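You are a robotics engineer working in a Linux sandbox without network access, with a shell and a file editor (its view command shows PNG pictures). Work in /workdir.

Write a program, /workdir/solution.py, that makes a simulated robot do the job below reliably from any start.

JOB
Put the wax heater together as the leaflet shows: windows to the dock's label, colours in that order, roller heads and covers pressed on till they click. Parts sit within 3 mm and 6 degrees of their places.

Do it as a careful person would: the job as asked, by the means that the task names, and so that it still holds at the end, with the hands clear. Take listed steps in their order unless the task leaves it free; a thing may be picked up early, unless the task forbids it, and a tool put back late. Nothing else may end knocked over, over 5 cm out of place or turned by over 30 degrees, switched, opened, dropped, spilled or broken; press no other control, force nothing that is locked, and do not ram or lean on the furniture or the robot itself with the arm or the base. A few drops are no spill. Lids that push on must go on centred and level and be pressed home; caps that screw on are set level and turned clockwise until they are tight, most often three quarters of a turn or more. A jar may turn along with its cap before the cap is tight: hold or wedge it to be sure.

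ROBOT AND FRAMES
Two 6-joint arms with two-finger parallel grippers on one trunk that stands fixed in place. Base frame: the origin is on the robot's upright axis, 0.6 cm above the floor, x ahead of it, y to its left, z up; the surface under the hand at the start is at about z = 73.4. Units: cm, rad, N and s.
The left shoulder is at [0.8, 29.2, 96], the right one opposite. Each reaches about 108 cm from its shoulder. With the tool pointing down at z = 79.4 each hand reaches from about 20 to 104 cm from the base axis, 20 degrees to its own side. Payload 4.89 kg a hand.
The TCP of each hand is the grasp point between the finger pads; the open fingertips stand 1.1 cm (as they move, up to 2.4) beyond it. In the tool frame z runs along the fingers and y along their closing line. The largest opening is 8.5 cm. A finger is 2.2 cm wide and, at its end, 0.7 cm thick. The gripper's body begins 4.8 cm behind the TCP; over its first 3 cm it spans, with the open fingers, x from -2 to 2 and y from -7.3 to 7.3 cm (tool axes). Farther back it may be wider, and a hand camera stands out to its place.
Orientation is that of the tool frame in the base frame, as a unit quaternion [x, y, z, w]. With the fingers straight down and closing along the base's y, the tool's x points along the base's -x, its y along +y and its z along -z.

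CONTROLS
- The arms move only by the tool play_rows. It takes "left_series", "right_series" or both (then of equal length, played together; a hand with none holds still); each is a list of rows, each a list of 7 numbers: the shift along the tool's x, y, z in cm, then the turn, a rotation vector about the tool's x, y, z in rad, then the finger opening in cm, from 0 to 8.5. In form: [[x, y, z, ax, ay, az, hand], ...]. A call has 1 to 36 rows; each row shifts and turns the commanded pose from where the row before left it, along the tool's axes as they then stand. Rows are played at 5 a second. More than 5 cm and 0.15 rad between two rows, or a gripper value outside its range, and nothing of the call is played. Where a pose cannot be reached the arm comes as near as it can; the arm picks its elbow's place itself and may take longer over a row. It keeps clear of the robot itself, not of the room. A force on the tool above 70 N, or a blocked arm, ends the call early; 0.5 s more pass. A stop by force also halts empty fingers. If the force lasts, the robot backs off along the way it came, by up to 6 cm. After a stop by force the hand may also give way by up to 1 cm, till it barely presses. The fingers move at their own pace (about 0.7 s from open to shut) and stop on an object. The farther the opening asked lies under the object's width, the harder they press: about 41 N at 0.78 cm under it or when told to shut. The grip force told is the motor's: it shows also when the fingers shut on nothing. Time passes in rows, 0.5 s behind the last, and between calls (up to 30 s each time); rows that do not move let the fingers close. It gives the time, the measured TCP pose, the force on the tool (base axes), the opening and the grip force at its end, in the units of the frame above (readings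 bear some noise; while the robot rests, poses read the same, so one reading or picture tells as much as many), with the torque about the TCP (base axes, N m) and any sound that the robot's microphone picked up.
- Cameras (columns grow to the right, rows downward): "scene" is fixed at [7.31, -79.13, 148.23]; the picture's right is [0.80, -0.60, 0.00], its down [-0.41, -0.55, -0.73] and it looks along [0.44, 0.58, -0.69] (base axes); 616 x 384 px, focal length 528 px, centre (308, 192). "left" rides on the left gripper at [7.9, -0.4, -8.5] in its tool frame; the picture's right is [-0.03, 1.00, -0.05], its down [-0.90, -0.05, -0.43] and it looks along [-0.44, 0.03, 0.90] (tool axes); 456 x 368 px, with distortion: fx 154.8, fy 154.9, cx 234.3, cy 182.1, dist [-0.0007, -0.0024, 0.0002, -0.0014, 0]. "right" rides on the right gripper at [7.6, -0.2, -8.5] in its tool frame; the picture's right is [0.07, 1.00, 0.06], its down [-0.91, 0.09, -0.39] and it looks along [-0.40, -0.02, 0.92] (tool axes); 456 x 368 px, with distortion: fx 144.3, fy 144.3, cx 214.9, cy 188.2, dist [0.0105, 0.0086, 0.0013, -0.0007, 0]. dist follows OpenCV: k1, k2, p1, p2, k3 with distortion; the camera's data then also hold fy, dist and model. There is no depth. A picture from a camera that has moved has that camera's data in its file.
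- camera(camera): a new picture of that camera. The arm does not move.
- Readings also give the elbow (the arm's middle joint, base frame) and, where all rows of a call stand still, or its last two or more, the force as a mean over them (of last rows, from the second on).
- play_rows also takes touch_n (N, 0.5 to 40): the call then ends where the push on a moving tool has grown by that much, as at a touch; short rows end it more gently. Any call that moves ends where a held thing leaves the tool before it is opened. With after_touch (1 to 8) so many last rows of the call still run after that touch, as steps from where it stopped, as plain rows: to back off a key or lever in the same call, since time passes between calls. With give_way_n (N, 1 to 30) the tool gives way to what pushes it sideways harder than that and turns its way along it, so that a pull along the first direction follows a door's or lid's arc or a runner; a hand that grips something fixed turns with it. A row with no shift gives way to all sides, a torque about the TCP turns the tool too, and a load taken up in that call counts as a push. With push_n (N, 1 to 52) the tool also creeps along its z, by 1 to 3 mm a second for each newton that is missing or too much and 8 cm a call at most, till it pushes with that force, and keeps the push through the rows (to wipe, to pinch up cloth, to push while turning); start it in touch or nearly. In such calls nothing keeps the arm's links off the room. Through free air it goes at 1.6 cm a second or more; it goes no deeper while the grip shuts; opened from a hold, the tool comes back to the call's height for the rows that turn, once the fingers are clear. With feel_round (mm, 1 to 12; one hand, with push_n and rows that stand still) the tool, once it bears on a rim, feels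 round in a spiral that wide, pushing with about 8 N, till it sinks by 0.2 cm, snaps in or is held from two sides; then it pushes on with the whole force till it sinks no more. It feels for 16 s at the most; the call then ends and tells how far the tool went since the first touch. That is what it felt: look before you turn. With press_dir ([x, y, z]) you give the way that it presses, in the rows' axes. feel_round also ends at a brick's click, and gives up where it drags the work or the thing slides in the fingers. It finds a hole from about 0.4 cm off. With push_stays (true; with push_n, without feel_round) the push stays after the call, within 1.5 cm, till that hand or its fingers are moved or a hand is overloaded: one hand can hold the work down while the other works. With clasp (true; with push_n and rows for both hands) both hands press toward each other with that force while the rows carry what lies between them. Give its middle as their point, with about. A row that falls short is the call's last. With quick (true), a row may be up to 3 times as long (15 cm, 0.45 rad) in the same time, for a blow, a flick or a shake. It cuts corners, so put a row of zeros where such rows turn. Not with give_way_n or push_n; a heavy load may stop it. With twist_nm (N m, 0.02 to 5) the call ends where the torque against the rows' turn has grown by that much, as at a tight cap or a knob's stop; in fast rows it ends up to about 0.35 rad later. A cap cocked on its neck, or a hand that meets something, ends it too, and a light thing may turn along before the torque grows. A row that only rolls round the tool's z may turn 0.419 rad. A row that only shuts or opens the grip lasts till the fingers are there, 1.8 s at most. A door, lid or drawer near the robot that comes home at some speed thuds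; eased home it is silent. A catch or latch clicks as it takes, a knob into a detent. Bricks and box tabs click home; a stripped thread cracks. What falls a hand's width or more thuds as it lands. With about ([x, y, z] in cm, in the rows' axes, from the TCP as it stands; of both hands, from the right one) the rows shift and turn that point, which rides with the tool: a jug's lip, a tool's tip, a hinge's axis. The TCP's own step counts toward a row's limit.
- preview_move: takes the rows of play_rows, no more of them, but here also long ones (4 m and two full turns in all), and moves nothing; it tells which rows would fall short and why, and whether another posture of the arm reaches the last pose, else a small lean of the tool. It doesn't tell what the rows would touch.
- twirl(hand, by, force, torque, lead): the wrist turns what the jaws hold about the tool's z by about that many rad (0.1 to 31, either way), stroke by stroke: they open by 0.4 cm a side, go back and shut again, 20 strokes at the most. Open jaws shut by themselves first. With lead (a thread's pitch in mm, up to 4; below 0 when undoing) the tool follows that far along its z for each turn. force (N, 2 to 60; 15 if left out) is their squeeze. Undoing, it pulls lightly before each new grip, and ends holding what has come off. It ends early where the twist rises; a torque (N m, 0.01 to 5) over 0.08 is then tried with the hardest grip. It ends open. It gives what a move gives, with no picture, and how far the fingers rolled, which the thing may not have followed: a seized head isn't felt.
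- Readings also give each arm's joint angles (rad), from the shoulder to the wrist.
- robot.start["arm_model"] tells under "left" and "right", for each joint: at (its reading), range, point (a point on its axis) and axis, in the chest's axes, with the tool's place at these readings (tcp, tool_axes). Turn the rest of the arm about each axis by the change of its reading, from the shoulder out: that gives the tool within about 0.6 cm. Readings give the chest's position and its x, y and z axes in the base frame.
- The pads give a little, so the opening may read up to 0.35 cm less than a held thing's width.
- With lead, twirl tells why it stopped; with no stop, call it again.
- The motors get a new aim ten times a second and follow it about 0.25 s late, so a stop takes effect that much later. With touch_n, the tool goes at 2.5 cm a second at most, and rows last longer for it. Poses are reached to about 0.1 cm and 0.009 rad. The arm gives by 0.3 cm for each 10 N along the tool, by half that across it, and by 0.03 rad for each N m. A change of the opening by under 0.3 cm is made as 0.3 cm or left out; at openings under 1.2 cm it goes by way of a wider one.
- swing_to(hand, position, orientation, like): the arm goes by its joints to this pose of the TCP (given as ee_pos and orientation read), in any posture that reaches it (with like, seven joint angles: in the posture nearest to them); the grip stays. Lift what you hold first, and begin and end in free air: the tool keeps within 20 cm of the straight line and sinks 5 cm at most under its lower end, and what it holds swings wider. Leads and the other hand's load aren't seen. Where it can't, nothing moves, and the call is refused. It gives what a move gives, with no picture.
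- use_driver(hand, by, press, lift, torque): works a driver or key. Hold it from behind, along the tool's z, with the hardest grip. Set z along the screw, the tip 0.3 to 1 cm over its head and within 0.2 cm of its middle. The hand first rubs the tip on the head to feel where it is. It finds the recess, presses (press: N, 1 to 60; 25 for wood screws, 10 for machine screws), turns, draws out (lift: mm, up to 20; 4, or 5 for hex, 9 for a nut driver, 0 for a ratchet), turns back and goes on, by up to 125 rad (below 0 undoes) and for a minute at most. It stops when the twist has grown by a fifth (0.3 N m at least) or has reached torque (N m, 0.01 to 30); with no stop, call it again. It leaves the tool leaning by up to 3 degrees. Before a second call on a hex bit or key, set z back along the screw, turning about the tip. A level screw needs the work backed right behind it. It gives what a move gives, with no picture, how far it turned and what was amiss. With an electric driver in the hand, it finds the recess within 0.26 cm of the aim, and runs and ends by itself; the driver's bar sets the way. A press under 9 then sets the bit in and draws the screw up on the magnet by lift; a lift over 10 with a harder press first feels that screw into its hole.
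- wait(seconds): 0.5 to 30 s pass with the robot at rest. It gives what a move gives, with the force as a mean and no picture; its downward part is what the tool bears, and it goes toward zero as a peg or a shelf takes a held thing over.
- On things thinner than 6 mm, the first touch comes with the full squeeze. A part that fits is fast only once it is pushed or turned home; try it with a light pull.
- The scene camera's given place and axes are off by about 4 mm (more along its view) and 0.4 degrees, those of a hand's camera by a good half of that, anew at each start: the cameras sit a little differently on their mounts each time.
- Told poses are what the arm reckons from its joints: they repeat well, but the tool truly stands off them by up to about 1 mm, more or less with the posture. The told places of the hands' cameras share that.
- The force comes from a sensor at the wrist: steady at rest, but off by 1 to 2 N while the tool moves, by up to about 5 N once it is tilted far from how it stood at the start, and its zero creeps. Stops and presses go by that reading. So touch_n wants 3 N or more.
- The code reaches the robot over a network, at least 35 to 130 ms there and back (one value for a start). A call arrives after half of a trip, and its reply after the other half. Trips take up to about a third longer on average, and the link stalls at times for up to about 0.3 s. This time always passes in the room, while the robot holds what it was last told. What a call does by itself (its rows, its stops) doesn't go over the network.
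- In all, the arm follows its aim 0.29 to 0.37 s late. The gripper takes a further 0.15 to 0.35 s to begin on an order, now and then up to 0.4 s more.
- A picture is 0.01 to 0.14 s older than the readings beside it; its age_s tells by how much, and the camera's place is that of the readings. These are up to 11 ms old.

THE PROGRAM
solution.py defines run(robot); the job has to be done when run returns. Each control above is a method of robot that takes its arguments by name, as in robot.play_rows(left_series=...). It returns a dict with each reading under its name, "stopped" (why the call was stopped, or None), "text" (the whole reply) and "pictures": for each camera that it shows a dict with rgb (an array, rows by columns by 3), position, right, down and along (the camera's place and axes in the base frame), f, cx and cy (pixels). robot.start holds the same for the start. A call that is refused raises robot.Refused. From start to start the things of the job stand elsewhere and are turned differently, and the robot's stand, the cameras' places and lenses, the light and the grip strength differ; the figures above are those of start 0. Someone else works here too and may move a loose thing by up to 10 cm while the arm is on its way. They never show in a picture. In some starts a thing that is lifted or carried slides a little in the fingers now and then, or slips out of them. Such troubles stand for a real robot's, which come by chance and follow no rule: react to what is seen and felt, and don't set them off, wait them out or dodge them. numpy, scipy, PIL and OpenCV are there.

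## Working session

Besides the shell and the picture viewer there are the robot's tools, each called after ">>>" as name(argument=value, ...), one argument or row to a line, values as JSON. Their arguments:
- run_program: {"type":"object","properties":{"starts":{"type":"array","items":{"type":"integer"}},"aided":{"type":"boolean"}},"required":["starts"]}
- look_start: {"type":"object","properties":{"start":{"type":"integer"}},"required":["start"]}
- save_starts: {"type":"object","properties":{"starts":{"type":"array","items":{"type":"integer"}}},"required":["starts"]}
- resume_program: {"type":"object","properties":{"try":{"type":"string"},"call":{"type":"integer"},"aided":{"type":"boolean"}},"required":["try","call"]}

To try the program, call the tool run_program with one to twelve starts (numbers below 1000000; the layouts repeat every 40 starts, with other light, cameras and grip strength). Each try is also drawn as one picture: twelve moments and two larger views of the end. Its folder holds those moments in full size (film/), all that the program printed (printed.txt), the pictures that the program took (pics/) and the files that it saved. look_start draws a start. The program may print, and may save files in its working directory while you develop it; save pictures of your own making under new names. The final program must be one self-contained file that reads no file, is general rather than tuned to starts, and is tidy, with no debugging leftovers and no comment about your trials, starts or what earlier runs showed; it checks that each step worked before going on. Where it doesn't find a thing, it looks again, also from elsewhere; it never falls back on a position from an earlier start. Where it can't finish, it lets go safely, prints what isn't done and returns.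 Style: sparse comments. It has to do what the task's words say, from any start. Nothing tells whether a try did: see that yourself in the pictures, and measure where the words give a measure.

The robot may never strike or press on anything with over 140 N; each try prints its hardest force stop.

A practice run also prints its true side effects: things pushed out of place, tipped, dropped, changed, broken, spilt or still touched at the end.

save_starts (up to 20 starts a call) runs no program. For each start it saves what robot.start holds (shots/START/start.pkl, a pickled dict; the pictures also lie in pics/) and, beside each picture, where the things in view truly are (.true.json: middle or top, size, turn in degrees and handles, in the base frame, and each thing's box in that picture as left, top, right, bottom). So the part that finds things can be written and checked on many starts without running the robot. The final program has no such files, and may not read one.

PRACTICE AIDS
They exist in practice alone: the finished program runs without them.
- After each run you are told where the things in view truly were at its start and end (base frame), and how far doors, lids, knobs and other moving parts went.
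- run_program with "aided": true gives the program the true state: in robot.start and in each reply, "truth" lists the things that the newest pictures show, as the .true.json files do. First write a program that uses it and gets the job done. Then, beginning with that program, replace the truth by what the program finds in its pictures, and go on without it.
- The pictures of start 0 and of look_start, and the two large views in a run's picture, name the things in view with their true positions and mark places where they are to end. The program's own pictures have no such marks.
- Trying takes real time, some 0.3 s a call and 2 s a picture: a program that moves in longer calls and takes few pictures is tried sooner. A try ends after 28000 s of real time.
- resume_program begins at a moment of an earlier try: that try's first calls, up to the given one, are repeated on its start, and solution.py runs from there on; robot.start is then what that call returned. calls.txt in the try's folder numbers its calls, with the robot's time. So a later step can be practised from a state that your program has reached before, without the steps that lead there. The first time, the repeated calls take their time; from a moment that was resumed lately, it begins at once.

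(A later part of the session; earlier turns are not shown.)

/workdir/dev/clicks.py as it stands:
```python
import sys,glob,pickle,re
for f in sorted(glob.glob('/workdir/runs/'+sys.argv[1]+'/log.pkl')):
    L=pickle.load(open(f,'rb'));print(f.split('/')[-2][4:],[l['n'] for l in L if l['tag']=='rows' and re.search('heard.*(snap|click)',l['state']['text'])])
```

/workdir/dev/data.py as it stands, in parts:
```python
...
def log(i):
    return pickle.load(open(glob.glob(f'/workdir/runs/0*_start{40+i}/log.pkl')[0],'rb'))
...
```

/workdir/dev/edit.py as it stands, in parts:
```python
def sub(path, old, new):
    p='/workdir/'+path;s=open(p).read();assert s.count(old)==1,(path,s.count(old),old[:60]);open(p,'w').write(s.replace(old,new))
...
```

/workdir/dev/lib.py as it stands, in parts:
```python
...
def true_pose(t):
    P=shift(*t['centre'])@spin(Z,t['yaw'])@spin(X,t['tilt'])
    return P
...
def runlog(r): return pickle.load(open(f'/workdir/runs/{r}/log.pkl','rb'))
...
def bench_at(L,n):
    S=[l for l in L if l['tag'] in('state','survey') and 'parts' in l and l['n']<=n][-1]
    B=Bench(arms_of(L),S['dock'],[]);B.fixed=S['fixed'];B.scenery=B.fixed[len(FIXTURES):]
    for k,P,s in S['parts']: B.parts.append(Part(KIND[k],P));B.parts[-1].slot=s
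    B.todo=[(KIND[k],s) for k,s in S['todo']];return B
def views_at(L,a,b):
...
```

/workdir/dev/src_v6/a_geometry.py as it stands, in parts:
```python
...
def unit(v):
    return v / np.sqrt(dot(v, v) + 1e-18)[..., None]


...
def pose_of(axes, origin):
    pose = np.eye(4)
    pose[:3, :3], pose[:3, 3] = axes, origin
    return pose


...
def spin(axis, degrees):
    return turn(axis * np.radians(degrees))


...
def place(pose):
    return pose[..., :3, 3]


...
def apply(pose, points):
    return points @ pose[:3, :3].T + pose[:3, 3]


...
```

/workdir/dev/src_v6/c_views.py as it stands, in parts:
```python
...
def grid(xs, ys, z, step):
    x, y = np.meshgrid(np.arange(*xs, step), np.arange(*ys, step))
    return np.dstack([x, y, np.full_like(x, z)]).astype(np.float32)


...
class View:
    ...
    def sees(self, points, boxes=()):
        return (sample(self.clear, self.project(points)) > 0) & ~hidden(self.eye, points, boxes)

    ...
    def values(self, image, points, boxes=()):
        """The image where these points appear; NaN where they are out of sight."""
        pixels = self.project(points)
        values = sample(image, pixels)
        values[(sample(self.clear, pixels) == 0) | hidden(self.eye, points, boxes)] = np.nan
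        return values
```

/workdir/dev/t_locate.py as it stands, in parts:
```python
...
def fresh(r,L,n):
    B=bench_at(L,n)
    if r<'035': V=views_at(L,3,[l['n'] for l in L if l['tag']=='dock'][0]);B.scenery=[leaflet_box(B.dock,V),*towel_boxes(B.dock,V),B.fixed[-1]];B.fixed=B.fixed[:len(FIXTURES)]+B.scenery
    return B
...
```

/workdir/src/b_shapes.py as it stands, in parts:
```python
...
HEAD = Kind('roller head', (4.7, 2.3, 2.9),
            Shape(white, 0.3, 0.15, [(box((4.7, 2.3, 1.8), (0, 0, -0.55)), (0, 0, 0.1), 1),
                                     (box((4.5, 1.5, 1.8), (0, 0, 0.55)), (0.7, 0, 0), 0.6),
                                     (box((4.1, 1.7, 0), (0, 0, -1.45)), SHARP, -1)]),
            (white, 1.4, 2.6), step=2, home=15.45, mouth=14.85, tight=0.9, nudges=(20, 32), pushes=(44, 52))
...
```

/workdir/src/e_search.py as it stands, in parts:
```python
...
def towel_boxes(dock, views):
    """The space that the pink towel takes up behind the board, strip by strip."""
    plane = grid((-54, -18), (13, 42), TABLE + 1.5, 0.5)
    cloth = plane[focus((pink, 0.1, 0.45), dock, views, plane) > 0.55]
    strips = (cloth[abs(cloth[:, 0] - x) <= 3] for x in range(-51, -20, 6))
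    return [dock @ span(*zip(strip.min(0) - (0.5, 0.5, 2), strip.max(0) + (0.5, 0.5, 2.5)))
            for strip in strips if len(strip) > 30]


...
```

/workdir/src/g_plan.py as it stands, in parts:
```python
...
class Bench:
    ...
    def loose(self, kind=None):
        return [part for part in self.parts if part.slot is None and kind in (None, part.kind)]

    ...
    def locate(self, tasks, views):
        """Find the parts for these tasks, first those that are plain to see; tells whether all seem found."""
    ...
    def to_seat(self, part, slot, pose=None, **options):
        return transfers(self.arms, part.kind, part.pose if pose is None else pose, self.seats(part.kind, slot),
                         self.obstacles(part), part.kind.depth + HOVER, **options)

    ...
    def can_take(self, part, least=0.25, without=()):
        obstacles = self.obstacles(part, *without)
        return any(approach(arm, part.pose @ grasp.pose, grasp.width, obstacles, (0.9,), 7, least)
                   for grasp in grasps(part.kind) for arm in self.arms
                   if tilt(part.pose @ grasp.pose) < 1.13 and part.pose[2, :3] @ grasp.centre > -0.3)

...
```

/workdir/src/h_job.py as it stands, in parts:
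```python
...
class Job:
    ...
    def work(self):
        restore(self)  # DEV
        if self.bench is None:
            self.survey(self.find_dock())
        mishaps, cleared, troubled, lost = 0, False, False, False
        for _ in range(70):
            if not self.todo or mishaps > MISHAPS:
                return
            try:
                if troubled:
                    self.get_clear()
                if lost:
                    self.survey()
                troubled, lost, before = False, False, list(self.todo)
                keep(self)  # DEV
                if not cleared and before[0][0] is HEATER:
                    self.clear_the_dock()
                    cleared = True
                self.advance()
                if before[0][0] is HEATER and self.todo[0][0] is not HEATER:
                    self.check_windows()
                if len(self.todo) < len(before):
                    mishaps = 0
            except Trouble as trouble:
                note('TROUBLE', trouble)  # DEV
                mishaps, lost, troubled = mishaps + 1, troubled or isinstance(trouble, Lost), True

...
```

```bash
cd /workdir && python3 dev/t_locate.py 034_start113:430 034_start113:704 034_start113:731 034_start120:54 034_start120:214 034_start120:336 034_start114:486; cat > /tmp/w.py <<'E'
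exec(open('/workdir/dev/t_locate.py').read().split("if __name__")[0])
L=runlog('034_start113');B=fresh('034_start113',L,704);V=views_at(L,678,704);B.locate(B.todo,V)
for b in B.scenery[1:-1]: b=inv(B.dock)@b;print(place(b)-np.diag(b)[:3],place(b)+np.diag(b)[:3])
p=B.loose(HEAD)[0];print(place(inv(B.dock)@p.pose),B.can_take(p),B.can_take(p,-.1),next(B.to_seat(p,2),None))
E
python3 /tmp/w.py; sed -n 1,14p dev/mock.py | cut -c1-200
```

```text
7 cases
034_start120:336 v12 13s unsure
[-47.5  18.5  -1.7] [-41.5  36.5   2.8]
[-42.5  17.   -1.7] [-35.5  37.    2.8]
[-36.5  18.5  -1.7] [-29.5  34.5   2.8]
[-30.5  21.5  -1.7] [-25.5  31.    2.8]
[-33.88  15.54  -0.05] False True None
# kinematic mock: python3 dev/mock.py [layouts]
import os;os.environ['OPENBLAS_NUM_THREADS']='1'
src=open('/workdir/dev/t_plan.py').read();exec(src[:src.index('def one')])
OUT=[]
def note(tag,*a,**k): OUT.append((tag,*a))
def keep(j): pass
def restore(j): return False
def hazard(B,p):
    x,y,z=apply(inv(B.dock),p).T;return z/10+8*np.exp(np.minimum((.8*z+2-np.minimum(y+24.8,x+53))/4,1))
class MRig:
    def __init__(s,B):
        s.arms=B.arms;s.T={a.hand:a.park for a in s.arms};s.asked=dict.fromkeys(HANDS,OPEN);s.clicked=False;s.state={'left_ft_force':0,'right_ft_force':0,'stopped':None};s.rows=0;s.risk=[];s.w=0;s.leg
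    def tool(s,h): return s.T[h]
    def opening(s,h): return s.asked[h] or s.w
```

```bash
cd /workdir && sed -i 's/strip.min(0) - (0.5, 0.5, 2), strip.max(0) + (0.5, 0.5, 2.5)/strip.min(0) - (0.5, 0, 2), strip.max(0) + (0.5, 0, 2)/' src/e_search.py && python3 /tmp/w.py | tail -1 && grep -n "Bench(" dev/t_plan.py | cut -c1-200; python3 dev/build.py final && python3 dev/lint.py; python3 dev/build.py
```

```text
[-33.88  15.54  -0.05] True True None
7:    B=Bench(arms,d,true_pose(lf)@pose_of([[24,0,0],[0,10,6],[0,0,14.5]],(0,5,1.25)))
1958 lines
attrs never read set()
undefined run {'trouble'}
undefined play {'refusal'}
undefined work {'trouble'}
False False
2049 lines
```

>>> run_program(
  starts=[123,125,126,127,128,129,130,131,132,133],
  aided=true,
)

```text
start 123: the program ran to its end; ended at 1080 s after 434 calls; force stops 0; side effects: none; picture: runs/035_start123/film.png
truly, at the start (base frame, cm): cartridge heater middle [54.8, 28.4, 80.0], turned 17.0 degrees; yellow wax cartridge middle [49.6, -33.6, 79.1], turned 133.0 degrees; cartridge heater middle [71.2, 15.6, 80.0], turned -96.0 degrees; pink wax cartridge middle [57.3, -26.1, 80.3], turned 75.0 degrees; cartridge heater middle [66.3, 25.5, 80.0], turned 132.0 degrees; green wax cartridge middle [58.1, -35.6, 79.1], turned 150.0 degrees; roller head middle [71.2, -2.0, 75.9], turned -158.0 degrees; dust cover middle [43.5, 4.7, 76.4], turned -21.0 degrees; roller head middle [48.3, 13.4, 75.9], turned -38.0 degrees; dust cover middle [49.2, 20.4, 76.4], turned -31.0 degrees; roller head middle [73.5, 5.9, 75.9], turned 129.0 degrees; dust cover middle [51.4, -15.5, 76.4], turned 109.0 degrees; heater dock middle [61.7, -1.9, 76.5], turned -105.0 degrees; black job board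 middle [57.3, -0.7, 75.2], turned -105.0 degrees; wax heater leaflet middle [89.3, -14.2, 86.8], turned -119.0 degrees
truly, at the end (base frame, cm): cartridge heater middle [59.8, -9.3, 81.2], turned -105.0 degrees; yellow wax cartridge middle [63.7, 5.6, 83.9], turned 75.0 degrees; cartridge heater middle [61.8, -1.9, 81.2], turned -105.0 degrees; pink wax cartridge middle [61.8, -1.8, 83.9], turned 75.0 degrees; cartridge heater middle [63.6, 5.5, 81.2], turned -105.0 degrees; green wax cartridge middle [59.8, -9.3, 83.9], turned 75.0 degrees; roller head middle [59.8, -9.3, 90.2], turned 75.0 degrees; dust cover middle [61.8, -1.9, 89.3], turned 75.0 degrees; roller head middle [61.8, -1.8, 90.2], turned 75.0 degrees; dust cover middle [63.6, 5.5, 89.3], turned 75.0 degrees; roller head middle [63.7, 5.6, 90.2], turned 75.0 degrees; dust cover middle [59.8, -9.3, 89.3], turned 75.0 degrees; pump head middle [52.4, -79.9, 80.3], turned -105.0 degrees
clock 1079.6 real 1134 cpu 96 281 TROUBLE the roller head has been moved

start 125: the program ran to its end; ended at 1365 s after 540 calls; force stops 0; side effects: none; picture: runs/035_start125/film.png
truly, at the start (base frame, cm): cartridge heater middle [65.1, 11.6, 79.8], turned -64.0 degrees; yellow wax cartridge middle [69.3, -26.0, 78.9], turned 29.0 degrees; cartridge heater middle [87.5, 40.5, 78.6], turned 92.0 degrees; pink wax cartridge middle [77.3, -17.5, 80.1], turned 78.0 degrees; cartridge heater middle [83.0, 29.8, 79.8], turned -174.0 degrees; green wax cartridge middle [78.8, -26.8, 78.9], turned 38.0 degrees; roller head middle [79.2, 22.7, 75.6], turned 148.0 degrees; dust cover middle [85.5, -16.1, 76.2], turned -112.0 degrees; roller head middle [85.2, -3.5, 75.6], turned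 -96.0 degrees; dust cover middle [59.6, -23.3, 75.0], turned 170.0 degrees; roller head middle [72.9, 37.4, 75.6], turned -109.0 degrees; dust cover middle [70.0, 24.9, 76.2], turned 64.0 degrees; black job board middle [75.9, 7.8, 75.0], turned -102.0 degrees; heater dock middle [80.3, 6.9, 76.3], turned -102.0 degrees
truly, at the end (base frame, cm): cartridge heater middle [80.4, 6.9, 81.0], turned -102.0 degrees; yellow wax cartridge middle [82.0, 14.3, 83.7], turned 78.0 degrees; cartridge heater middle [78.8, -0.5, 81.0], turned -102.0 degrees; pink wax cartridge middle [80.5, 6.9, 83.7], turned 79.0 degrees; cartridge heater middle [82.0, 14.3, 81.0], turned -102.0 degrees; green wax cartridge middle [78.8, -0.5, 83.7], turned 78.0 degrees; roller head middle [82.0, 14.3, 90.0], turned 78.0 degrees; dust cover middle [82.0, 14.3, 89.1], turned 78.0 degrees; roller head middle [80.5, 6.9, 89.9], turned 79.0 degrees; dust cover middle [78.8, -0.5, 89.1], turned 79.0 degrees; roller head middle [78.7, -0.5, 90.0], turned 79.0 degrees; dust cover middle [80.4, 6.9, 89.1], turned 78.0 degrees
clock 1364.7 real 1398 cpu 139 139 TROUBLE stopped in row 24 (left hand): the hel 312 TROUBLE the roller head has been moved

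start 126: the program ran to its end; ended at 1073 s after 429 calls; force stops 0; side effects: none; picture: runs/035_start126/film.png
truly, at the start (base frame, cm): cartridge heater middle [38.6, -13.3, 81.3], turned 122.0 degrees; yellow wax cartridge middle [44.7, -39.2, 81.6], turned 5.0 degrees; cartridge heater middle [32.0, 23.2, 80.1], turned -46.0 degrees; pink wax cartridge middle [55.7, -39.0, 81.6], turned -170.0 degrees; cartridge heater middle [57.1, 18.9, 81.3], turned 58.0 degrees; green wax cartridge middle [37.0, -34.7, 81.6], turned 91.0 degrees; roller head middle [40.6, 24.2, 76.0], turned -161.0 degrees; dust cover middle [35.1, -0.3, 77.7], turned 86.0 degrees; roller head middle [61.0, 9.5, 77.2], turned -73.0 degrees; dust cover middle [53.7, -28.3, 77.7], turned 93.0 degrees; roller head middle [35.8, 7.9, 77.2], turned 12.0 degrees; dust cover middle [61.6, -13.3, 77.7], turned -89.0 degrees; heater dock middle [52.4, -9.8, 77.8], turned -89.0 degrees; wax heater leaflet middle [77.5, -7.2, 88.1], turned -92.0 degrees; black job board middle [47.9, -9.9, 76.5], turned -89.0 degrees; towel middle [77.5, 26.8, 77.3], its own corners [[87.6, 30.4, 77.0], [83.9, 20.4, 75.1], [84.2, 21.5, 75.7], [71.4, 39.2, 75.9]], 23% lying open
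truly, at the end (base frame, cm): cartridge heater middle [52.5, -9.8, 82.5], turned -89.0 degrees; yellow wax cartridge middle [52.3, -2.1, 85.2], turned 91.0 degrees; cartridge heater middle [52.3, -2.2, 82.5], turned -89.0 degrees; pink wax cartridge middle [52.5, -9.7, 85.2], turned -89.0 degrees; cartridge heater middle [52.7, -17.5, 82.5], turned -89.0 degrees; green wax cartridge middle [52.7, -17.4, 85.2], turned 91.0 degrees; roller head middle [52.5, -9.7, 91.5], turned 91.0 degrees; dust cover middle [52.5, -9.8, 90.6], turned 91.0 degrees; roller head middle [52.7, -17.4, 91.5], turned -89.0 degrees; dust cover middle [52.3, -2.2, 90.6], turned 92.0 degrees; roller head middle [52.3, -2.1, 91.5], turned 91.0 degrees; dust cover middle [52.7, -17.5, 90.6], turned -89.0 degrees
clock 1072.9 real 1147 cpu 98

start 127: the program ran to its end; ended at 1170 s after 468 calls; force stops 0; side effects: none; picture: runs/035_start127/film.png
truly, at the start (base frame, cm): cartridge heater middle [52.7, 27.2, 80.8], turned 142.0 degrees; yellow wax cartridge middle [67.2, -33.3, 79.9], turned -94.0 degrees; cartridge heater middle [53.0, 20.4, 80.8], turned -7.0 degrees; pink wax cartridge middle [78.0, -35.9, 75.4], turned 2.0 degrees; cartridge heater middle [62.8, 34.0, 79.6], turned -13.0 degrees; green wax cartridge middle [58.4, -33.6, 79.9], turned -173.0 degrees; roller head middle [77.9, 27.4, 76.6], turned 84.0 degrees; dust cover middle [56.9, -9.7, 77.2], turned 120.0 degrees; roller head middle [49.5, -15.9, 75.4], turned 93.0 degrees; dust cover middle [73.9, -15.7, 77.2], turned -125.0 degrees; roller head middle [82.0, -5.1, 76.6], turned 49.0 degrees; dust cover middle [65.8, -16.4, 77.2], turned 90.0 degrees; heater dock middle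 [71.3, 1.5, 77.3], turned -85.0 degrees; black job board middle [66.9, 1.1, 76.0], turned -85.0 degrees; towel middle [94.2, 39.6, 76.7], its own corners [[104.0, 43.8, 76.5], [100.9, 33.5, 74.6], [101.1, 34.7, 75.1], [87.3, 51.6, 75.4]], 23% lying open
truly, at the end (base frame, cm): cartridge heater middle [72.1, -6.0, 82.0], turned -85.0 degrees; yellow wax cartridge middle [70.7, 9.1, 84.7], turned -85.0 degrees; cartridge heater middle [71.3, 1.5, 82.0], turned -85.0 degrees; pink wax cartridge middle [71.4, 1.4, 84.7], turned 95.0 degrees; cartridge heater middle [70.8, 9.1, 82.0], turned -85.0 degrees; green wax cartridge middle [72.1, -6.1, 84.7], turned -85.0 degrees; roller head middle [71.4, 1.4, 90.9], turned 95.0 degrees; dust cover middle [71.3, 1.5, 90.1], turned 95.0 degrees; roller head middle [72.0, -6.1, 91.0], turned 95.0 degrees; dust cover middle [70.8, 9.1, 90.1], turned 95.0 degrees; roller head middle [70.7, 9.1, 90.9], turned 94.0 degrees; dust cover middle [72.1, -6.0, 90.1], turned 95.0 degrees
clock 1169.5 real 1230 cpu 110

start 128: the program ran to its end; ended at 1108 s after 456 calls; force stops 0; side effects: none; picture: runs/035_start128/film.png
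truly, at the start (base frame, cm): cartridge heater middle [36.7, 20.2, 80.5], turned -69.0 degrees; yellow wax cartridge middle [43.1, -34.0, 79.6], turned -74.0 degrees; cartridge heater middle [37.1, 8.0, 80.5], turned -130.0 degrees; pink wax cartridge middle [51.8, -24.8, 80.8], turned 84.0 degrees; cartridge heater middle [51.5, 24.7, 80.5], turned -112.0 degrees; green wax cartridge middle [50.3, -34.1, 79.6], turned 16.0 degrees; roller head middle [65.0, 22.8, 76.3], turned -119.0 degrees; dust cover middle [37.9, -28.6, 76.9], turned 143.0 degrees; roller head middle [61.0, 3.5, 76.3], turned 109.0 degrees; dust cover middle [33.3, 0.3, 76.9], turned -166.0 degrees; roller head middle [32.3, 30.1, 75.1], turned 86.0 degrees; dust cover middle [59.8, -10.1, 76.9], turned -76.0 degrees; heater dock middle [52.2, -0.2, 77.0], turned -96.0 degrees; wax heater leaflet middle [78.3, -11.4, 87.2], turned -86.0 degrees; black job board middle [47.7, 0.2, 75.7], turned -96.0 degrees
truly, at the end (base frame, cm): cartridge heater middle [53.0, 7.4, 81.7], turned -96.0 degrees; yellow wax cartridge middle [53.0, 7.4, 84.4], turned -95.0 degrees; cartridge heater middle [52.2, -0.2, 81.7], turned -96.0 degrees; cartridge heater middle [51.4, -7.8, 81.7], turned -96.0 degrees; roller head middle [52.2, -0.3, 90.6], turned 85.0 degrees; dust cover middle [53.0, 7.4, 89.8], turned 85.0 degrees; dust cover middle [52.2, -0.2, 89.8], turned 85.0 degrees; roller head middle [53.0, 7.5, 90.7], turned 84.0 degrees; dust cover middle [51.4, -7.8, 89.8], turned -96.0 degrees; pump head middle [55.5, -78.7, 80.8], turned -96.0 degrees
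clock 1108.1 real 1164 cpu 107

start 129: the program ran to its end; ended at 1140 s after 479 calls; force stops 0; side effects: none; picture: runs/035_start129/film.png
truly, at the start (base frame, cm): cartridge heater middle [34.4, 12.5, 80.6], turned 0.0 degrees; yellow wax cartridge middle [47.2, -38.0, 79.7], turned -52.0 degrees; cartridge heater middle [42.6, 13.2, 80.6], turned 62.0 degrees; pink wax cartridge middle [50.5, -28.8, 80.9], turned 89.0 degrees; cartridge heater middle [56.8, 21.7, 80.6], turned -94.0 degrees; green wax cartridge middle [41.2, -17.2, 80.9], turned 21.0 degrees; roller head middle [42.2, 23.7, 76.5], turned -132.0 degrees; dust cover middle [33.5, -18.3, 78.1], turned -166.0 degrees; roller head middle [33.7, 6.4, 76.5], turned 79.0 degrees; dust cover middle [32.5, -8.5, 77.0], turned 69.0 degrees; roller head middle [58.9, -10.2, 76.5], turned 85.0 degrees; dust cover middle [57.5, -26.1, 77.0], turned -10.0 degrees; wax heater leaflet middle [75.4, -18.3, 87.4], turned -102.0 degrees; towel middle [78.1, 30.2, 76.6], its own corners [[88.4, 32.8, 76.4], [83.9, 23.2, 74.4], [84.3, 24.3, 75.0], [73.0, 43.0, 75.2]], 23% lying open; heater dock middle [50.0, -4.3, 77.1], turned -94.0 degrees
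truly, at the end (base frame, cm): cartridge heater middle [50.1, -4.2, 81.8], turned -94.0 degrees; yellow wax cartridge middle [50.5, 3.4, 84.5], turned -94.0 degrees; cartridge heater middle [49.5, -11.9, 81.8], turned -93.0 degrees; pink wax cartridge middle [50.1, -4.3, 84.5], turned 86.0 degrees; cartridge heater middle [50.5, 3.3, 81.8], turned -94.0 degrees; green wax cartridge middle [49.5, -11.9, 84.5], turned 86.0 degrees; roller head middle [49.5, -11.9, 90.8], turned -94.0 degrees; dust cover middle [50.5, 3.3, 89.9], turned 86.0 degrees; roller head middle [50.5, 3.4, 90.9], turned 87.0 degrees; dust cover middle [50.1, -4.2, 89.9], turned 87.0 degrees; roller head middle [50.1, -4.3, 90.8], turned -94.0 degrees; dust cover middle [49.5, -11.9, 89.9], turned 86.0 degrees; pump head middle [56.2, -82.6, 80.9], turned -94.0 degrees
clock 1139.5 real 1176 cpu 108 65 TROUBLE the roller head has been moved 280 TROUBLE stopped in row 21 (left hand): the hel

start 130: the program ran to its end; ended at 973 s after 396 calls; force stops 0; side effects: none; picture: runs/035_start130/film.png
truly, at the start (base frame, cm): cartridge heater middle [85.6, 21.6, 81.2], turned 154.0 degrees; yellow wax cartridge middle [82.6, -11.7, 81.5], turned -85.0 degrees; cartridge heater middle [69.4, 13.2, 81.2], turned 16.0 degrees; pink wax cartridge middle [79.2, -21.9, 81.5], turned -107.0 degrees; cartridge heater middle [80.0, 38.0, 80.0], turned -95.0 degrees; green wax cartridge middle [84.0, -20.1, 81.5], turned 88.0 degrees; roller head middle [77.4, 24.5, 77.0], turned 165.0 degrees; dust cover middle [76.5, -13.6, 77.6], turned 162.0 degrees; roller head middle [63.1, 30.9, 77.0], turned 97.0 degrees; dust cover middle [64.3, 3.2, 77.6], turned 92.0 degrees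; roller head middle [73.0, 34.4, 77.0], turned 54.0 degrees; dust cover middle [65.2, 21.3, 77.6], turned -174.0 degrees; black job board middle [78.2, 4.6, 76.4], turned -92.0 degrees; heater dock middle [82.7, 4.4, 77.7], turned -92.0 degrees
truly, at the end (base frame, cm): cartridge heater middle [82.9, 12.1, 82.4], turned -92.0 degrees; yellow wax cartridge middle [83.0, 12.1, 85.1], turned -92.0 degrees; cartridge heater middle [82.5, -3.1, 82.4], turned -92.0 degrees; pink wax cartridge middle [82.7, 4.5, 85.1], turned -92.0 degrees; cartridge heater middle [82.7, 4.5, 82.4], turned -92.0 degrees; green wax cartridge middle [82.6, -3.1, 85.1], turned 88.0 degrees; roller head middle [83.0, 12.1, 91.4], turned 89.0 degrees; dust cover middle [82.5, -3.1, 90.5], turned 88.0 degrees; roller head middle [82.6, -3.1, 91.4], turned 89.0 degrees; dust cover middle [82.9, 12.1, 90.5], turned 88.0 degrees; roller head middle [82.7, 4.5, 91.4], turned 88.0 degrees; dust cover middle [82.7, 4.5, 90.5], turned 88.0 degrees
clock 973.0 real 1051 cpu 87

start 131: the program ran to its end; ended at 1568 s after 610 calls; force stops 0; side effects: none; picture: runs/035_start131/film.png
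truly, at the start (base frame, cm): cartridge heater middle [56.7, 20.3, 80.0], turned 9.0 degrees; yellow wax cartridge middle [42.6, -36.0, 74.6], turned 173.0 degrees; cartridge heater middle [39.8, 37.9, 78.8], turned -23.0 degrees; pink wax cartridge middle [48.2, -21.5, 80.3], turned 86.0 degrees; cartridge heater middle [47.8, 27.1, 80.0], turned 134.0 degrees; green wax cartridge middle [28.8, -29.7, 79.1], turned 114.0 degrees; roller head middle [35.5, 9.4, 75.8], turned -12.0 degrees; dust cover middle [36.1, -13.6, 76.4], turned 100.0 degrees; roller head middle [30.4, 28.6, 75.8], turned 80.0 degrees; dust cover middle [28.9, -7.2, 76.4], turned -144.0 degrees; roller head middle [40.7, 17.6, 75.8], turned 91.0 degrees; dust cover middle [43.6, -14.1, 76.4], turned 94.0 degrees; towel middle [75.9, 37.5, 75.9], its own corners [[86.2, 40.2, 75.7], [81.6, 30.5, 73.8], [82.0, 31.6, 74.3], [70.7, 50.3, 74.6]], 23% lying open; wax heater leaflet middle [76.3, -3.5, 86.7], turned -101.0 degrees; heater dock middle [47.7, 3.1, 76.5], turned -94.0 degrees
truly, at the end (base frame, cm): cartridge heater middle [48.2, 10.6, 81.2], turned -94.0 degrees; yellow wax cartridge middle [48.2, 10.6, 83.9], turned -94.0 degrees; cartridge heater middle [47.8, 3.1, 81.2], turned -93.0 degrees; pink wax cartridge middle [47.7, 3.1, 83.9], turned 87.0 degrees; cartridge heater middle [47.4, -4.5, 81.2], turned -94.0 degrees; green wax cartridge middle [47.3, -4.5, 83.9], turned 86.0 degrees; roller head middle [48.2, 10.6, 90.1], turned -94.0 degrees; dust cover middle [47.4, -4.5, 89.3], turned 87.0 degrees; roller head middle [47.7, 3.1, 90.1], turned -94.0 degrees; dust cover middle [47.8, 3.1, 89.3], turned 87.0 degrees; roller head middle [47.3, -4.5, 90.1], turned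 -94.0 degrees; dust cover middle [48.2, 10.6, 89.3], turned -93.0 degrees; pump head middle [53.9, -75.3, 80.3], turned -94.0 degrees
clock 1567.7 real 1601 cpu 207 341 TROUBLE the roller head has been moved 519 TROUBLE the cover is not held with its open en

start 132: the program ran to its end; ended at 1145 s after 454 calls; force stops 0; side effects: none; picture: runs/035_start132/film.png
truly, at the start (base frame, cm): cartridge heater middle [35.1, 14.6, 81.4], turned 98.0 degrees; yellow wax cartridge middle [47.2, -26.5, 80.5], turned -42.0 degrees; cartridge heater middle [45.3, 28.4, 81.4], turned 19.0 degrees; pink wax cartridge middle [58.0, -22.8, 80.5], turned 9.0 degrees; cartridge heater middle [48.6, 42.2, 80.2], turned -161.0 degrees; green wax cartridge middle [62.9, -4.6, 81.7], turned -31.0 degrees; roller head middle [33.5, 8.1, 77.3], turned 86.0 degrees; dust cover middle [37.2, -24.4, 77.6], turned 56.0 degrees; roller head middle [33.0, 39.3, 76.1], turned 39.0 degrees; dust cover middle [35.8, 0.6, 77.8], turned -74.0 degrees; roller head middle [50.5, 23.6, 77.3], turned -167.0 degrees; dust cover middle [39.0, -10.1, 77.8], turned -172.0 degrees; heater dock middle [53.7, 8.5, 77.9], turned -84.0 degrees; towel middle [75.9, 47.0, 77.4], its own corners [[85.6, 51.4, 77.2], [82.7, 41.1, 75.2], [82.9, 42.2, 75.8], [68.7, 58.9, 76.0]], 23% lying open; wax heater leaflet middle [82.2, 8.2, 88.2], turned -96.0 degrees; black job board middle [49.2, 8.1, 76.6], turned -84.0 degrees
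truly, at the end (base frame, cm): cartridge heater middle [54.5, 1.0, 82.6], turned -84.0 degrees; yellow wax cartridge middle [53.0, 16.1, 85.3], turned -84.0 degrees; cartridge heater middle [53.8, 8.5, 82.6], turned -84.0 degrees; pink wax cartridge middle [53.8, 8.5, 85.3], turned 96.0 degrees; cartridge heater middle [53.0, 16.0, 82.6], turned -84.0 degrees; green wax cartridge middle [54.5, 1.0, 85.3], turned -84.0 degrees; roller head middle [53.0, 16.1, 91.6], turned 96.0 degrees; dust cover middle [54.5, 1.0, 90.7], turned 96.0 degrees; roller head middle [54.6, 1.0, 91.7], turned -85.0 degrees; dust cover middle [53.0, 16.0, 90.7], turned -84.0 degrees; roller head middle [53.8, 8.5, 91.6], turned -84.0 degrees; dust cover middle [53.8, 8.5, 90.7], turned 96.0 degrees; pump head middle [72.4, -67.8, 81.7], turned -84.0 degrees
clock 1144.5 real 1209 cpu 87 415 TROUBLE the cover is not held with its open en

start 133: the program ran to its end; ended at 1138 s after 444 calls; force stops 0; side effects: none; picture: runs/035_start133/film.png
truly, at the start (base frame, cm): cartridge heater middle [38.3, 43.1, 79.4], turned 147.0 degrees; yellow wax cartridge middle [46.1, -29.2, 75.2], turned 2.0 degrees; cartridge heater middle [38.0, 33.3, 80.6], turned -98.0 degrees; pink wax cartridge middle [54.8, -14.0, 80.9], turned 93.0 degrees; cartridge heater middle [47.5, 34.5, 80.6], turned -33.0 degrees; green wax cartridge middle [36.6, -2.3, 80.9], turned -1.0 degrees; roller head middle [50.1, 26.9, 76.4], turned -104.0 degrees; dust cover middle [59.8, -2.9, 77.0], turned 170.0 degrees; roller head middle [58.7, 31.4, 76.4], turned -86.0 degrees; dust cover middle [33.8, 13.8, 77.0], turned -64.0 degrees; roller head middle [57.0, 39.6, 76.4], turned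 105.0 degrees; dust cover middle [59.1, 18.0, 77.0], turned -79.0 degrees; heater dock middle [51.5, 10.3, 77.1], turned -87.0 degrees; black job board middle [47.0, 10.1, 75.8], turned -87.0 degrees; wax heater leaflet middle [80.1, 9.0, 87.4], turned -97.0 degrees
truly, at the end (base frame, cm): cartridge heater middle [51.1, 18.0, 81.8], turned -87.0 degrees; yellow wax cartridge middle [51.1, 18.0, 84.5], turned -86.0 degrees; cartridge heater middle [52.0, 2.8, 81.8], turned -87.0 degrees; pink wax cartridge middle [51.6, 10.3, 84.5], turned 93.0 degrees; cartridge heater middle [51.5, 10.3, 81.8], turned -87.0 degrees; green wax cartridge middle [51.9, 2.8, 84.5], turned -87.0 degrees; roller head middle [51.9, 2.8, 90.8], turned 93.0 degrees; dust cover middle [51.5, 10.3, 89.9], turned 93.0 degrees; roller head middle [51.0, 18.0, 90.8], turned 93.0 degrees; dust cover middle [51.1, 18.0, 89.9], turned -87.0 degrees; roller head middle [51.6, 10.3, 90.8], turned 93.0 degrees; dust cover middle [52.0, 2.8, 89.9], turned 93.0 degrees; pump head middle [66.7, -66.8, 80.9], turned -87.0 degrees
clock 1138.1 real 1184 cpu 94
```

```bash
cd /workdir; python3 dev/clicks.py '035_*'; cut -c1-130 runs/035_start131/notes.txt | awk '$1>=470 && $1<=580' | grep -v "state\|  over\|  mouth" | head -40;  cut -c1-130 runs/035_start132/notes.txt | awk '$1>=360 && $1<=430' | grep "inspect\|hover\|released"; grep -h "inspect cover" runs/0[23]*/notes.txt | wc -l; ls dev/c?.py; head -c 1800 dev/covers.py
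```

```text
start123 [222, 249, 333, 378, 403, 426]
start125 [377, 404, 449, 477, 504, 532]
start126 [266, 294, 337, 361, 399, 422]
start127 [291, 321, 348, 371, 411, 460]
start128 [247, 274, 322, 346, 397, 448]
start129 [333, 361, 388, 411, 439, 472]
start130 [232, 257, 284, 312, 355, 388]
start131 [276, 307, 394, 420, 551, 602]
start132 [229, 259, 306, 330, 353, 447]
start133 [256, 287, 314, 360, 394, 436]
472 inspect cover 4 0.47 0.1 | true-est [0.09 0.02 0.02] yaw -80.4 tilt 0/90
480 inspect cover 8 0.45 0.46 | true-est [0.09 0.02 0.02] yaw 4.9 tilt 0/90
483 hover cover 0.48 left y 23 67 8.3 | true-est [0.09 0.02 0.02] yaw 4.9 tilt 0/90
488 carried cover 3.41 0.68 0.4 | true-est [-0.01  0.04 -0.01] yaw 47.7 tilt 90/0
492   light [-0.02  0.03  5.1 ] [-0.1, 0.6, 11.0] False 
492 PECK cover 5.1
496 carried cover 3.41 0.67 0.5 | true-est [ 0.03  0.03 -0.07] yaw -71.9 tilt 90/0
499 across cover 2 13 0.64 0.5 | true-est [ 0.01 -0.1  -0.07] yaw -70.9 tilt 90/1
499 SLID cover | true-est [ 0.01 -0.1  -0.07] yaw -70.9 tilt 90/1
503   light [-0.04  0.04  5.1 ] [-0.2, 0.5, 8.7] False 
503 PECK cover 5.1
509   light [-0.01 -0.02  5.1 ] [0.2, 0.8, 8.8] False 
509 PECK cover 5.1
516   light [0.03 0.03 5.1 ] [0.4, 0.8, 8.7] False 
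516 PECK cover 5.1
519 TROUBLE the cover is not held with its open end down
522 carried cover 3.41 0.66 0.2 | true-est [ 0.01 -0.1  -0.04] yaw 9.7 tilt 91/0
525 across cover 2 13 0.64 0.1 | true-est [-0.   -0.11 -0.03] yaw 7.7 tilt 91/1
525 SLID cover | true-est [-0.   -0.11 -0.03] yaw 7.7 tilt 91/1
532 released cover | true-est [-0.02  0.09  0.02] yaw 55.6 tilt 0/90
540 inspect cover 4 0.54 1.88 | true-est [0.03 0.07 0.02] yaw 0.6 tilt 0/0
542 hover cover 0.51 left y 0 0 8.4 | true-est [0.03 0.07 0.02] yaw 0.6 tilt 0/0
546 carried cover 3.41 0.66 0.7 | true-est [0.01 0.12 0.04] yaw 0.4 tilt 0/0
550   lower [0.   0.01 0.06] [0.1, -0.3, 3.2] False 
551   press [ 0.01  0.09 -0.08] [-2.4, 3.5, 29.6] True 
555 released cover | true-est [ 0.01  0.06 -0.03] yaw 0.6 tilt 0/0
563 inspect cover 4 0.53 1.88 | true-est [ 0.08 -0.03  0.02] yaw 0.4 tilt 90/90
563 MOVE cover 0.25
567 hover cover 0.42 right x 7 7 4.3 | true-est [ 0.08 -0.03  0.02] yaw 0.4 tilt 90/90
574 released cover | true-est [-0.    0.09  0.02] yaw -0.4 tilt 90/90
365 inspect cover 4 0.47 0.22 | true-est [-0.09 -0.02  0.11] yaw -0.1 tilt 99/82
373 inspect cover 8 0.46 0.5 | true-est [-0.08 -0.01  0.12] yaw -0.3 tilt 99/82
376 hover cover 0.48 right x 13 75 3.3 | true-est [-0.08 -0.01  0.12] yaw -0.3 tilt 99/82
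428 released cover | true-est [ 0.13  0.07 -0.01] yaw -0.8 tilt 90/90
444
dev/c1.py
dev/c2.py
dev/c3.py
dev/c4.py
# collects close views of covers from all aided runs -> data/covers/*.pkl
import sys,os;sys.path.insert(0,'/workdir/dev')
from lib import *
os.makedirs('/workdir/data/insp',exist_ok=True)
def collect():
    for f in sorted(glob.glob('/workdir/runs/*/notes.txt')):
        r=f.split('/')[-2];o=f'/workdir/data/insp/{r}.pkl'
        if os.path.exists(o) or ' inspect ' not in open(f).read() or not os.path.exists(f.replace('notes.txt','log.pkl')): continue
        L=runlog(r);out=[];dock=[l for l in L if l['tag']=='dock'][0]['dock']
        for l in L:
            if l['tag']=='inspect':
                V=views_at(L,l['n']-30,l['n'])[-l['a'][1]:]
                T=[t for v in V for t in v.truth if t['name']==NAMES[KIND[l['a'][0]]]]
                t=min(T,key=lambda t:norm(place(l['pose'])-t['centre'])) if T else None
                out.append(dict(run=r,n=l['n'],kind=l['a'][0],pose=l['pose'],before=l['before'],others=l['others'],dock=dock,truth=t,share=l['a'][2],margin=l['a'][3],
                                views=[(vars(v.camera),v.tool,v.raw,v.told,np.packbits(v.clear)) for v in V]))
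        pickle.dump(out,open(o,'wb'))
def mk(d):
    V=[]
    for c,tool,raw,told,clear in d['views']:
        v=View.__new__(View);v.camera=Camera.__new__(Camera);vars(v.camera).update(c);v.tool,v.raw,v.told,v.maps=tool,raw,told,{};v.clear=np.unpackbits(clear)[:raw.shape[0]*raw.shape[1]].reshape(raw.shape[:2]);V.append(v)
    return V
def cases(kind=None):
    collect()
    return [d for f in sorted(glob.glob('/workdir/data/insp/*.pkl')) for d in pickle.load(open(f,'rb')) if kind in (None,d['kind'])]
def right_way(d):
    t=d['truth'];z=(spin(Z,t['yaw'])@spin(X,t['tilt']))[:3,2]
    return max((d['pose']@spin(Y,90*q) for q in range(4)),key=lambda P:P[:3,2]@z)
```

```bash
cd /workdir && cat > /tmp/w.py <<'E'
exec(open('/workdir/dev/lib.py').read())
ims=[]
for r in sorted(glob.glob('/workdir/runs/03[245]*/log.pkl'))[:28]:
    r=r.split('/')[-2];L=runlog(r);D=[l for l in L if l['tag']=='dock'][0];V=views_at(L,3,D['n']);B=bench_at(L,100)
    foot=B.scenery[0]@np.linalg.inv(pose_of([[23,0,0],[0,10,5],[0,0,13.75]],(0,14.4,13.75)));page=foot@spin(X,-20)
    g=grid((-21,21),(0,28),0,.2)[::-1][...,[0,2,1]];P=apply(page,g)
    v=max(V,key=lambda v:v.sees(P[::10,::10].reshape(-1,3)).mean()**3*abs(unit(v.eye-P[70,100])@page[:3,1])/norm(v.eye-P[70,100]))
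    im=np.nan_to_num(v.values(v.rgb,P))[...,::-1];im=np.ascontiguousarray((im*240/np.percentile(im,90)).clip(0,255).astype('u1'));ims.append(im)
cv2.imwrite('/tmp/m.png',np.vstack([np.hstack(ims[i:i+7]) for i in(0,7,14,21)]))
E
python3 /tmp/w.py; cat src/a_geometry.py src/c_views.py
```

```text
"""Assemble the roll-on wax heater: heaters, cartridges, roller heads, covers.

Units are cm and rad. Poses are 4x4 matrices in the base frame; a box is the
4x4 matrix that maps the cube [-1, 1]^3 onto it. A part's x is its width, y its
thickness and z points to its top. The dock's frame lies on the board under the
dock's middle, with x along the slots and the label on the -y side.
"""
import collections
import functools
import itertools
import re

import cv2
import numpy as np
from numpy.linalg import inv, norm
from scipy.sparse.csgraph import dijkstra
from scipy.spatial.transform import Rotation

X, Y, Z = np.eye(3)
HANDS = ('left', 'right')
CUBE = np.array(list(itertools.product((-1.0, 1.0), repeat=3)))
PAIRS = np.triu_indices(6, 1)


# ---------------------------------------------------------------- geometry

def dot(a, b):
    return np.einsum('...i,...i', a, b)


def unit(v):
    return v / np.sqrt(dot(v, v) + 1e-18)[..., None]


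def cross(a, b):
    return a[..., [1, 2, 0]] * b[..., [2, 0, 1]] - a[..., [2, 0, 1]] * b[..., [1, 2, 0]]


def pose_of(axes, origin):
    pose = np.eye(4)
    pose[:3, :3], pose[:3, 3] = axes, origin
    return pose


def frames(x, y, z, origin):
    """Poses or boxes from arrays of their columns."""
    result = np.zeros(origin.shape[:-1] + (4, 4))
    for k, column in enumerate((x, y, z, origin)):
        result[..., :3, k] = column
    result[..., 3, 3] = 1
    return result


def slid(pose, way, distances):
    """The pose at each of these distances along a way."""
    return frames(*pose[:3, :3].T, place(pose) + np.outer(distances, way))


def shift(x=0.0, y=0.0, z=0.0):
    return pose_of(np.eye(3), (x, y, z))


def turn(vector):
    return pose_of(cv2.Rodrigues(np.array(vector, float))[0], 0)


def spin(axis, degrees):
    return turn(axis * np.radians(degrees))


def turn_vector(pose):
    return Rotation.from_matrix(pose[:3, :3]).as_rotvec()


def turn_between(a, b):
    return unit(cross(a, b)) * np.arctan2(norm(cross(a, b)), a @ b)


def place(pose):
    return pose[..., :3, 3]


def tilt(tool):
    return np.arccos(np.clip(-tool[..., 2, 2], -1, 1))


def apply(pose, points):
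    return points @ pose[:3, :3].T + pose[:3, 3]


def nudged(pose, twist):
    """The pose shifted by twist[:3] and turned about its origin by twist[3:]."""
    return pose_of(turn(twist[3:])[:3, :3] @ pose[:3, :3], place(pose) + twist[:3])


def box(size, centre=(0, 0, 0)):
    return pose_of(np.diag(size) / 2, centre)


def span(xs, ys, zs):
    ends = np.array([xs, ys, zs], float)
    return box(np.ptp(ends, axis=1), ends.mean(1))


def rod(start, end, side, radius):
    run = (end - start) / 2
    return frames(run + radius * unit(run), radius * side, radius * unit(cross(run, side)), start + run)


def grown(boxes, margin):
    boxes = np.array(boxes, float)
    boxes[..., :3, :3] *= 1 + margin / norm(boxes[..., :3, :3], axis=-2, keepdims=True)
    return boxes


def gaps(first, second):
    """Clearance of every pair of boxes, negative where they overlap (a lower bound)."""
    a, b = np.array(first, ndmin=3)[..., :, None, :3, :], np.array(second, ndmin=3)[..., None, :, :3, :]
    apart = a[..., 3] - b[..., 3]
    beyond = abs(apart) - abs(a[..., :3]).sum(-1) - abs(b[..., :3]).sum(-1)
    result = np.maximum(np.maximum(beyond[..., 0], beyond[..., 1]), beyond[..., 2])
    near = np.nonzero(result < 3.5)
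    edges = np.concatenate([solid[near] for solid in np.broadcast_arrays(a[..., :3], b[..., :3])], 2)
    rows = edges.transpose(0, 2, 1)
    axes = unit(cross(rows[:, PAIRS[0]], rows[:, PAIRS[1]]) + 1e-6 * Z)
    result[near] = (abs(dot(axes, apart[near][:, None])) - abs(axes @ edges).sum(2)).max(1)
    return result


def hidden(eye, points, boxes):
    """Which points have one of the boxes between them and the eye."""
    result = np.zeros(points.shape[:-1], bool)
    for solid in boxes:
        back = inv(solid)
        start = apply(back, eye)
        ray = apply(back, points) - start + 1e-9
        one, two = (-1 - start) / ray, (1 - start) / ray
        enter, leave = np.minimum(one, two).max(-1), np.maximum(one, two).min(-1)
        result |= (enter < leave) & (enter < 1) & (leave > 0)
    return result


def fingertip(opening):
    """How far the fingertips stand beyond the TCP."""
    return np.sqrt(5.75 ** 2 - (opening / 2 - 0.57) ** 2) - 3.3


def gripper_boxes(opening):
    """Pads, their backs, finger joints, links, body and collar in the tool frame."""
    half, tip = opening / 2, fingertip(opening)
    swing = 0.58 - np.arcsin((half - 0.55) / 5.75)
    knuckle = np.array([0, 3.06 + 3.17 * np.cos(swing), 3.17 * np.sin(swing) - 8.35])
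    joint = np.array([0, half + 2.57, tip - 5.1])
    link = pose_of(np.column_stack([2 * X, 2.2 * Y, (joint - knuckle) / 2]),
                   (joint + knuckle) / 2 - 1.4 * Y)
    finger = [span((-1.1, 1.1), (half, half + 0.8), (tip - 3.75, tip)),
              span((-0.8, 0.8), (half, half + 1.3), (tip - 4.5, tip - 1.0)),
              span((-1.9, 1.9), (half, half + 3.1), (tip - 5.8, tip - 3.9)), link]
    mirror = np.diag([1, -1, 1, 1])
    return np.array([side @ piece for piece in finger for side in (np.eye(4), mirror)]
                    + [span((-2, 2), (-6.8, 6.8), (-9.5, -5.8)),
                       span((-2, 2), (-3, 3), (-7, -4.8)),
                       span((-3.9, 3.9), (-4.3, 4.3), (-30, -7.3))]
                    + [span((-x, x), (-y, y), (-16, -8.3)) for x, y in ((5.3, 2.6), (2.6, 5.3), (4.2, 4.2))])


# ---------------------------------------------------------------- pictures

def sample(image, pixels):
    """The image at an array of pixel positions."""
    flat = pixels.reshape(-1, 2).astype(np.float32)
    padded = np.resize(flat, (len(flat) // 512 + 1, 512, 2))
    values = cv2.remap(image, padded, None, cv2.INTER_LINEAR, borderMode=cv2.BORDER_REPLICATE)
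    return values.reshape(-1, *image.shape[2:])[:len(flat)].reshape(pixels.shape[:-1] + image.shape[2:])


def grid(xs, ys, z, step):
    x, y = np.meshgrid(np.arange(*xs, step), np.arange(*ys, step))
    return np.dstack([x, y, np.full_like(x, z)]).astype(np.float32)


class Camera:
    """A hand camera: its lens, the error of its mount and how it renders board and mat."""
    FIELD = 2.4

    def __init__(self, picture):
        self.focal = np.array([picture['f'], picture.get('fy', picture['f'])])
        self.centre = np.array([picture['cx'], picture['cy']]) - 0.5
        self.dist = np.array(picture.get('dist', np.zeros(5)), float)
        self.mount = np.zeros(6)
        self.board = self.mat = None

    def project(self, points):
        depth = np.maximum(points[..., 2], 0.1)
        x, y = np.clip(points[..., 0] / depth, -4, 4), np.clip(points[..., 1] / depth, -4, 4)
        k1, k2, p1, p2, k3 = self.dist
        r = np.minimum(x * x + y * y, self.FIELD)
        radial = 1 + r * (k1 + r * (k2 + r * k3))
        bent = [x * radial + 2 * p1 * x * y + p2 * (r + 2 * x * x),
                y * radial + 2 * p2 * x * y + p1 * (r + 2 * y * y)]
        return np.stack(bent, -1) * self.focal + self.centre

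    def clear_of(self, boxes, shape):
        """Mask of the pixels that look past boxes given in the camera's frame."""
        pixels = grid((1.5, shape[1]), (1.5, shape[0]), 0, 4)[..., :2]
        flat = ((pixels - self.centre) / self.focal).reshape(-1, 1, 2)
        rays = cv2.undistortPoints(flat, np.eye(3), self.dist).reshape(pixels.shape)
        far = 200 * np.dstack([rays, np.ones(rays.shape[:2])])
        clear = ~hidden(np.zeros(3), far, boxes) & (dot(rays, rays) < self.FIELD)
        mask = cv2.resize(clear.astype(np.float32), shape[::-1])
        return np.pad(mask[3:-3, 3:-3] > 0.5, 3).astype(np.uint8)


class View:
    def __init__(self, camera, picture, tool, opening):
        self.camera, self.tool, self.raw = camera, tool, np.asarray(picture['rgb'], np.uint8)
        axes = np.column_stack([picture[key] for key in ('right', 'down', 'along')])
        self.told = pose_of(axes, picture['position'])
        gripper = inv(self.pose) @ tool @ grown(gripper_boxes(opening), 0.2)
        self.clear = camera.clear_of(gripper, self.raw.shape[:2])
        self.maps = {}

    @property
    def pose(self):
        return self.told @ nudged(np.eye(4), self.camera.mount)

    @property
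    def eye(self):
        return apply(self.told, self.camera.mount[:3])

    @property
    def rgb(self):
        return cv2.GaussianBlur(self.raw.astype(np.float32), (0, 0), 0.6) + 1

    def project(self, points):
        return self.camera.project(apply(inv(self.pose), points))

    def sees(self, points, boxes=()):
        return (sample(self.clear, self.project(points)) > 0) & ~hidden(self.eye, points, boxes)

    def map(self, feature):
        if feature not in self.maps:
            self.maps[feature] = feature(self).astype(np.float32)
        return self.maps[feature]

    def values(self, image, points, boxes=()):
        """The image where these points appear; NaN where they are out of sight."""
        pixels = self.project(points)
        values = sample(image, pixels)
        values[(sample(self.clear, pixels) == 0) | hidden(self.eye, points, boxes)] = np.nan
        return values
```

View /tmp/m.png

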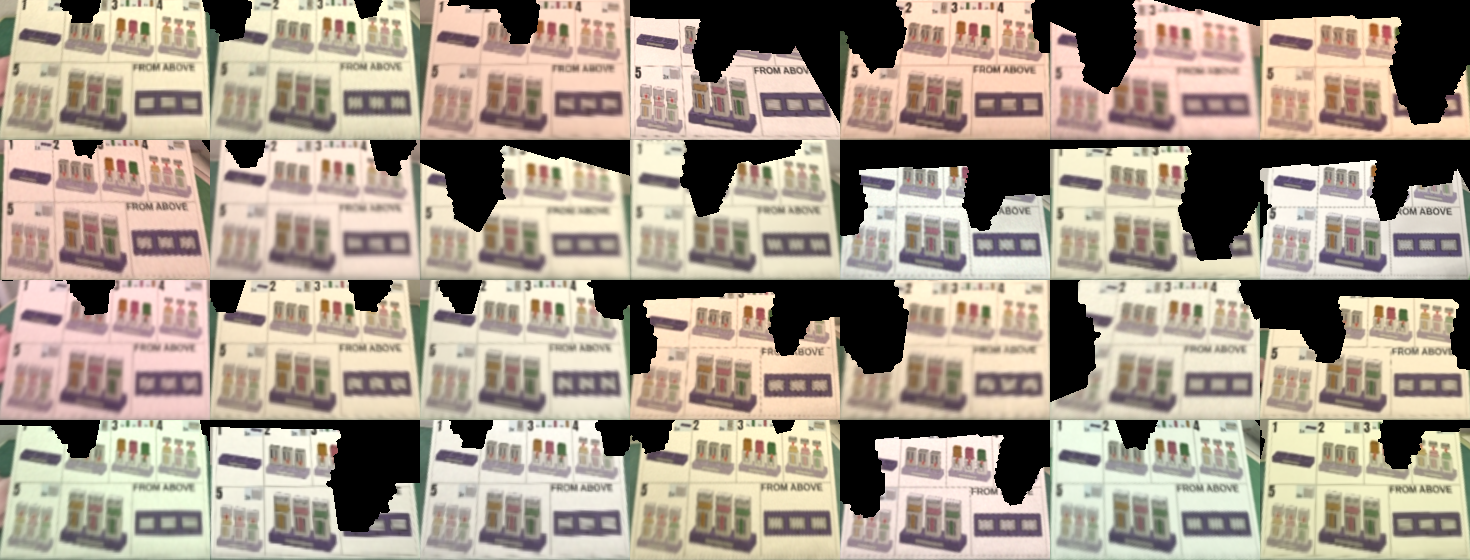

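```bash
cd /workdir && cat > /tmp/e.py <<'E'
import sys;sys.path.insert(0,'dev')
from edit import *
sub('src/h_job.py','''            stage()
        except Trouble as trouble:''','''            stage()
        except Exception as trouble:''')
sub('dev/t_plan.py',"true_pose(lf)@pose_of([[24,0,0],[0,10,6],[0,0,14.5]],(0,5,1.25)))","[true_pose(lf)@pose_of([[24,0,0],[0,10,6],[0,0,14.5]],(0,5,1.25))])")
E
python3 /tmp/e.py; rm -rf dev/src_v7; cp -r src dev/src_v7; python3 dev/build.py final && python3 dev/lint.py; grep -n "DEV\|note(\|truth\|open(\|pickle\|keep(\|restore(" solution.py; grep -n "#" solution.py | grep -v "# -----"; awk 'length>120' solution.py | wc -l; md5sum solution.py
```

```text
1958 lines
attrs never read set()
undefined run {'trouble'}
undefined play {'refusal'}
undefined work {'trouble'}
False False
327:# In the leaflet's order: left to right as seen from the label's side.
688:            # A head also rests tipped onto its roller.
991:    # The measured start may lie just outside the arm's limits.
1460:    # moving about
1530:    # looking
1663:    # handling
0
3c1f8131edbc9ba2f934e6c835f4d5c6  solution.py
```

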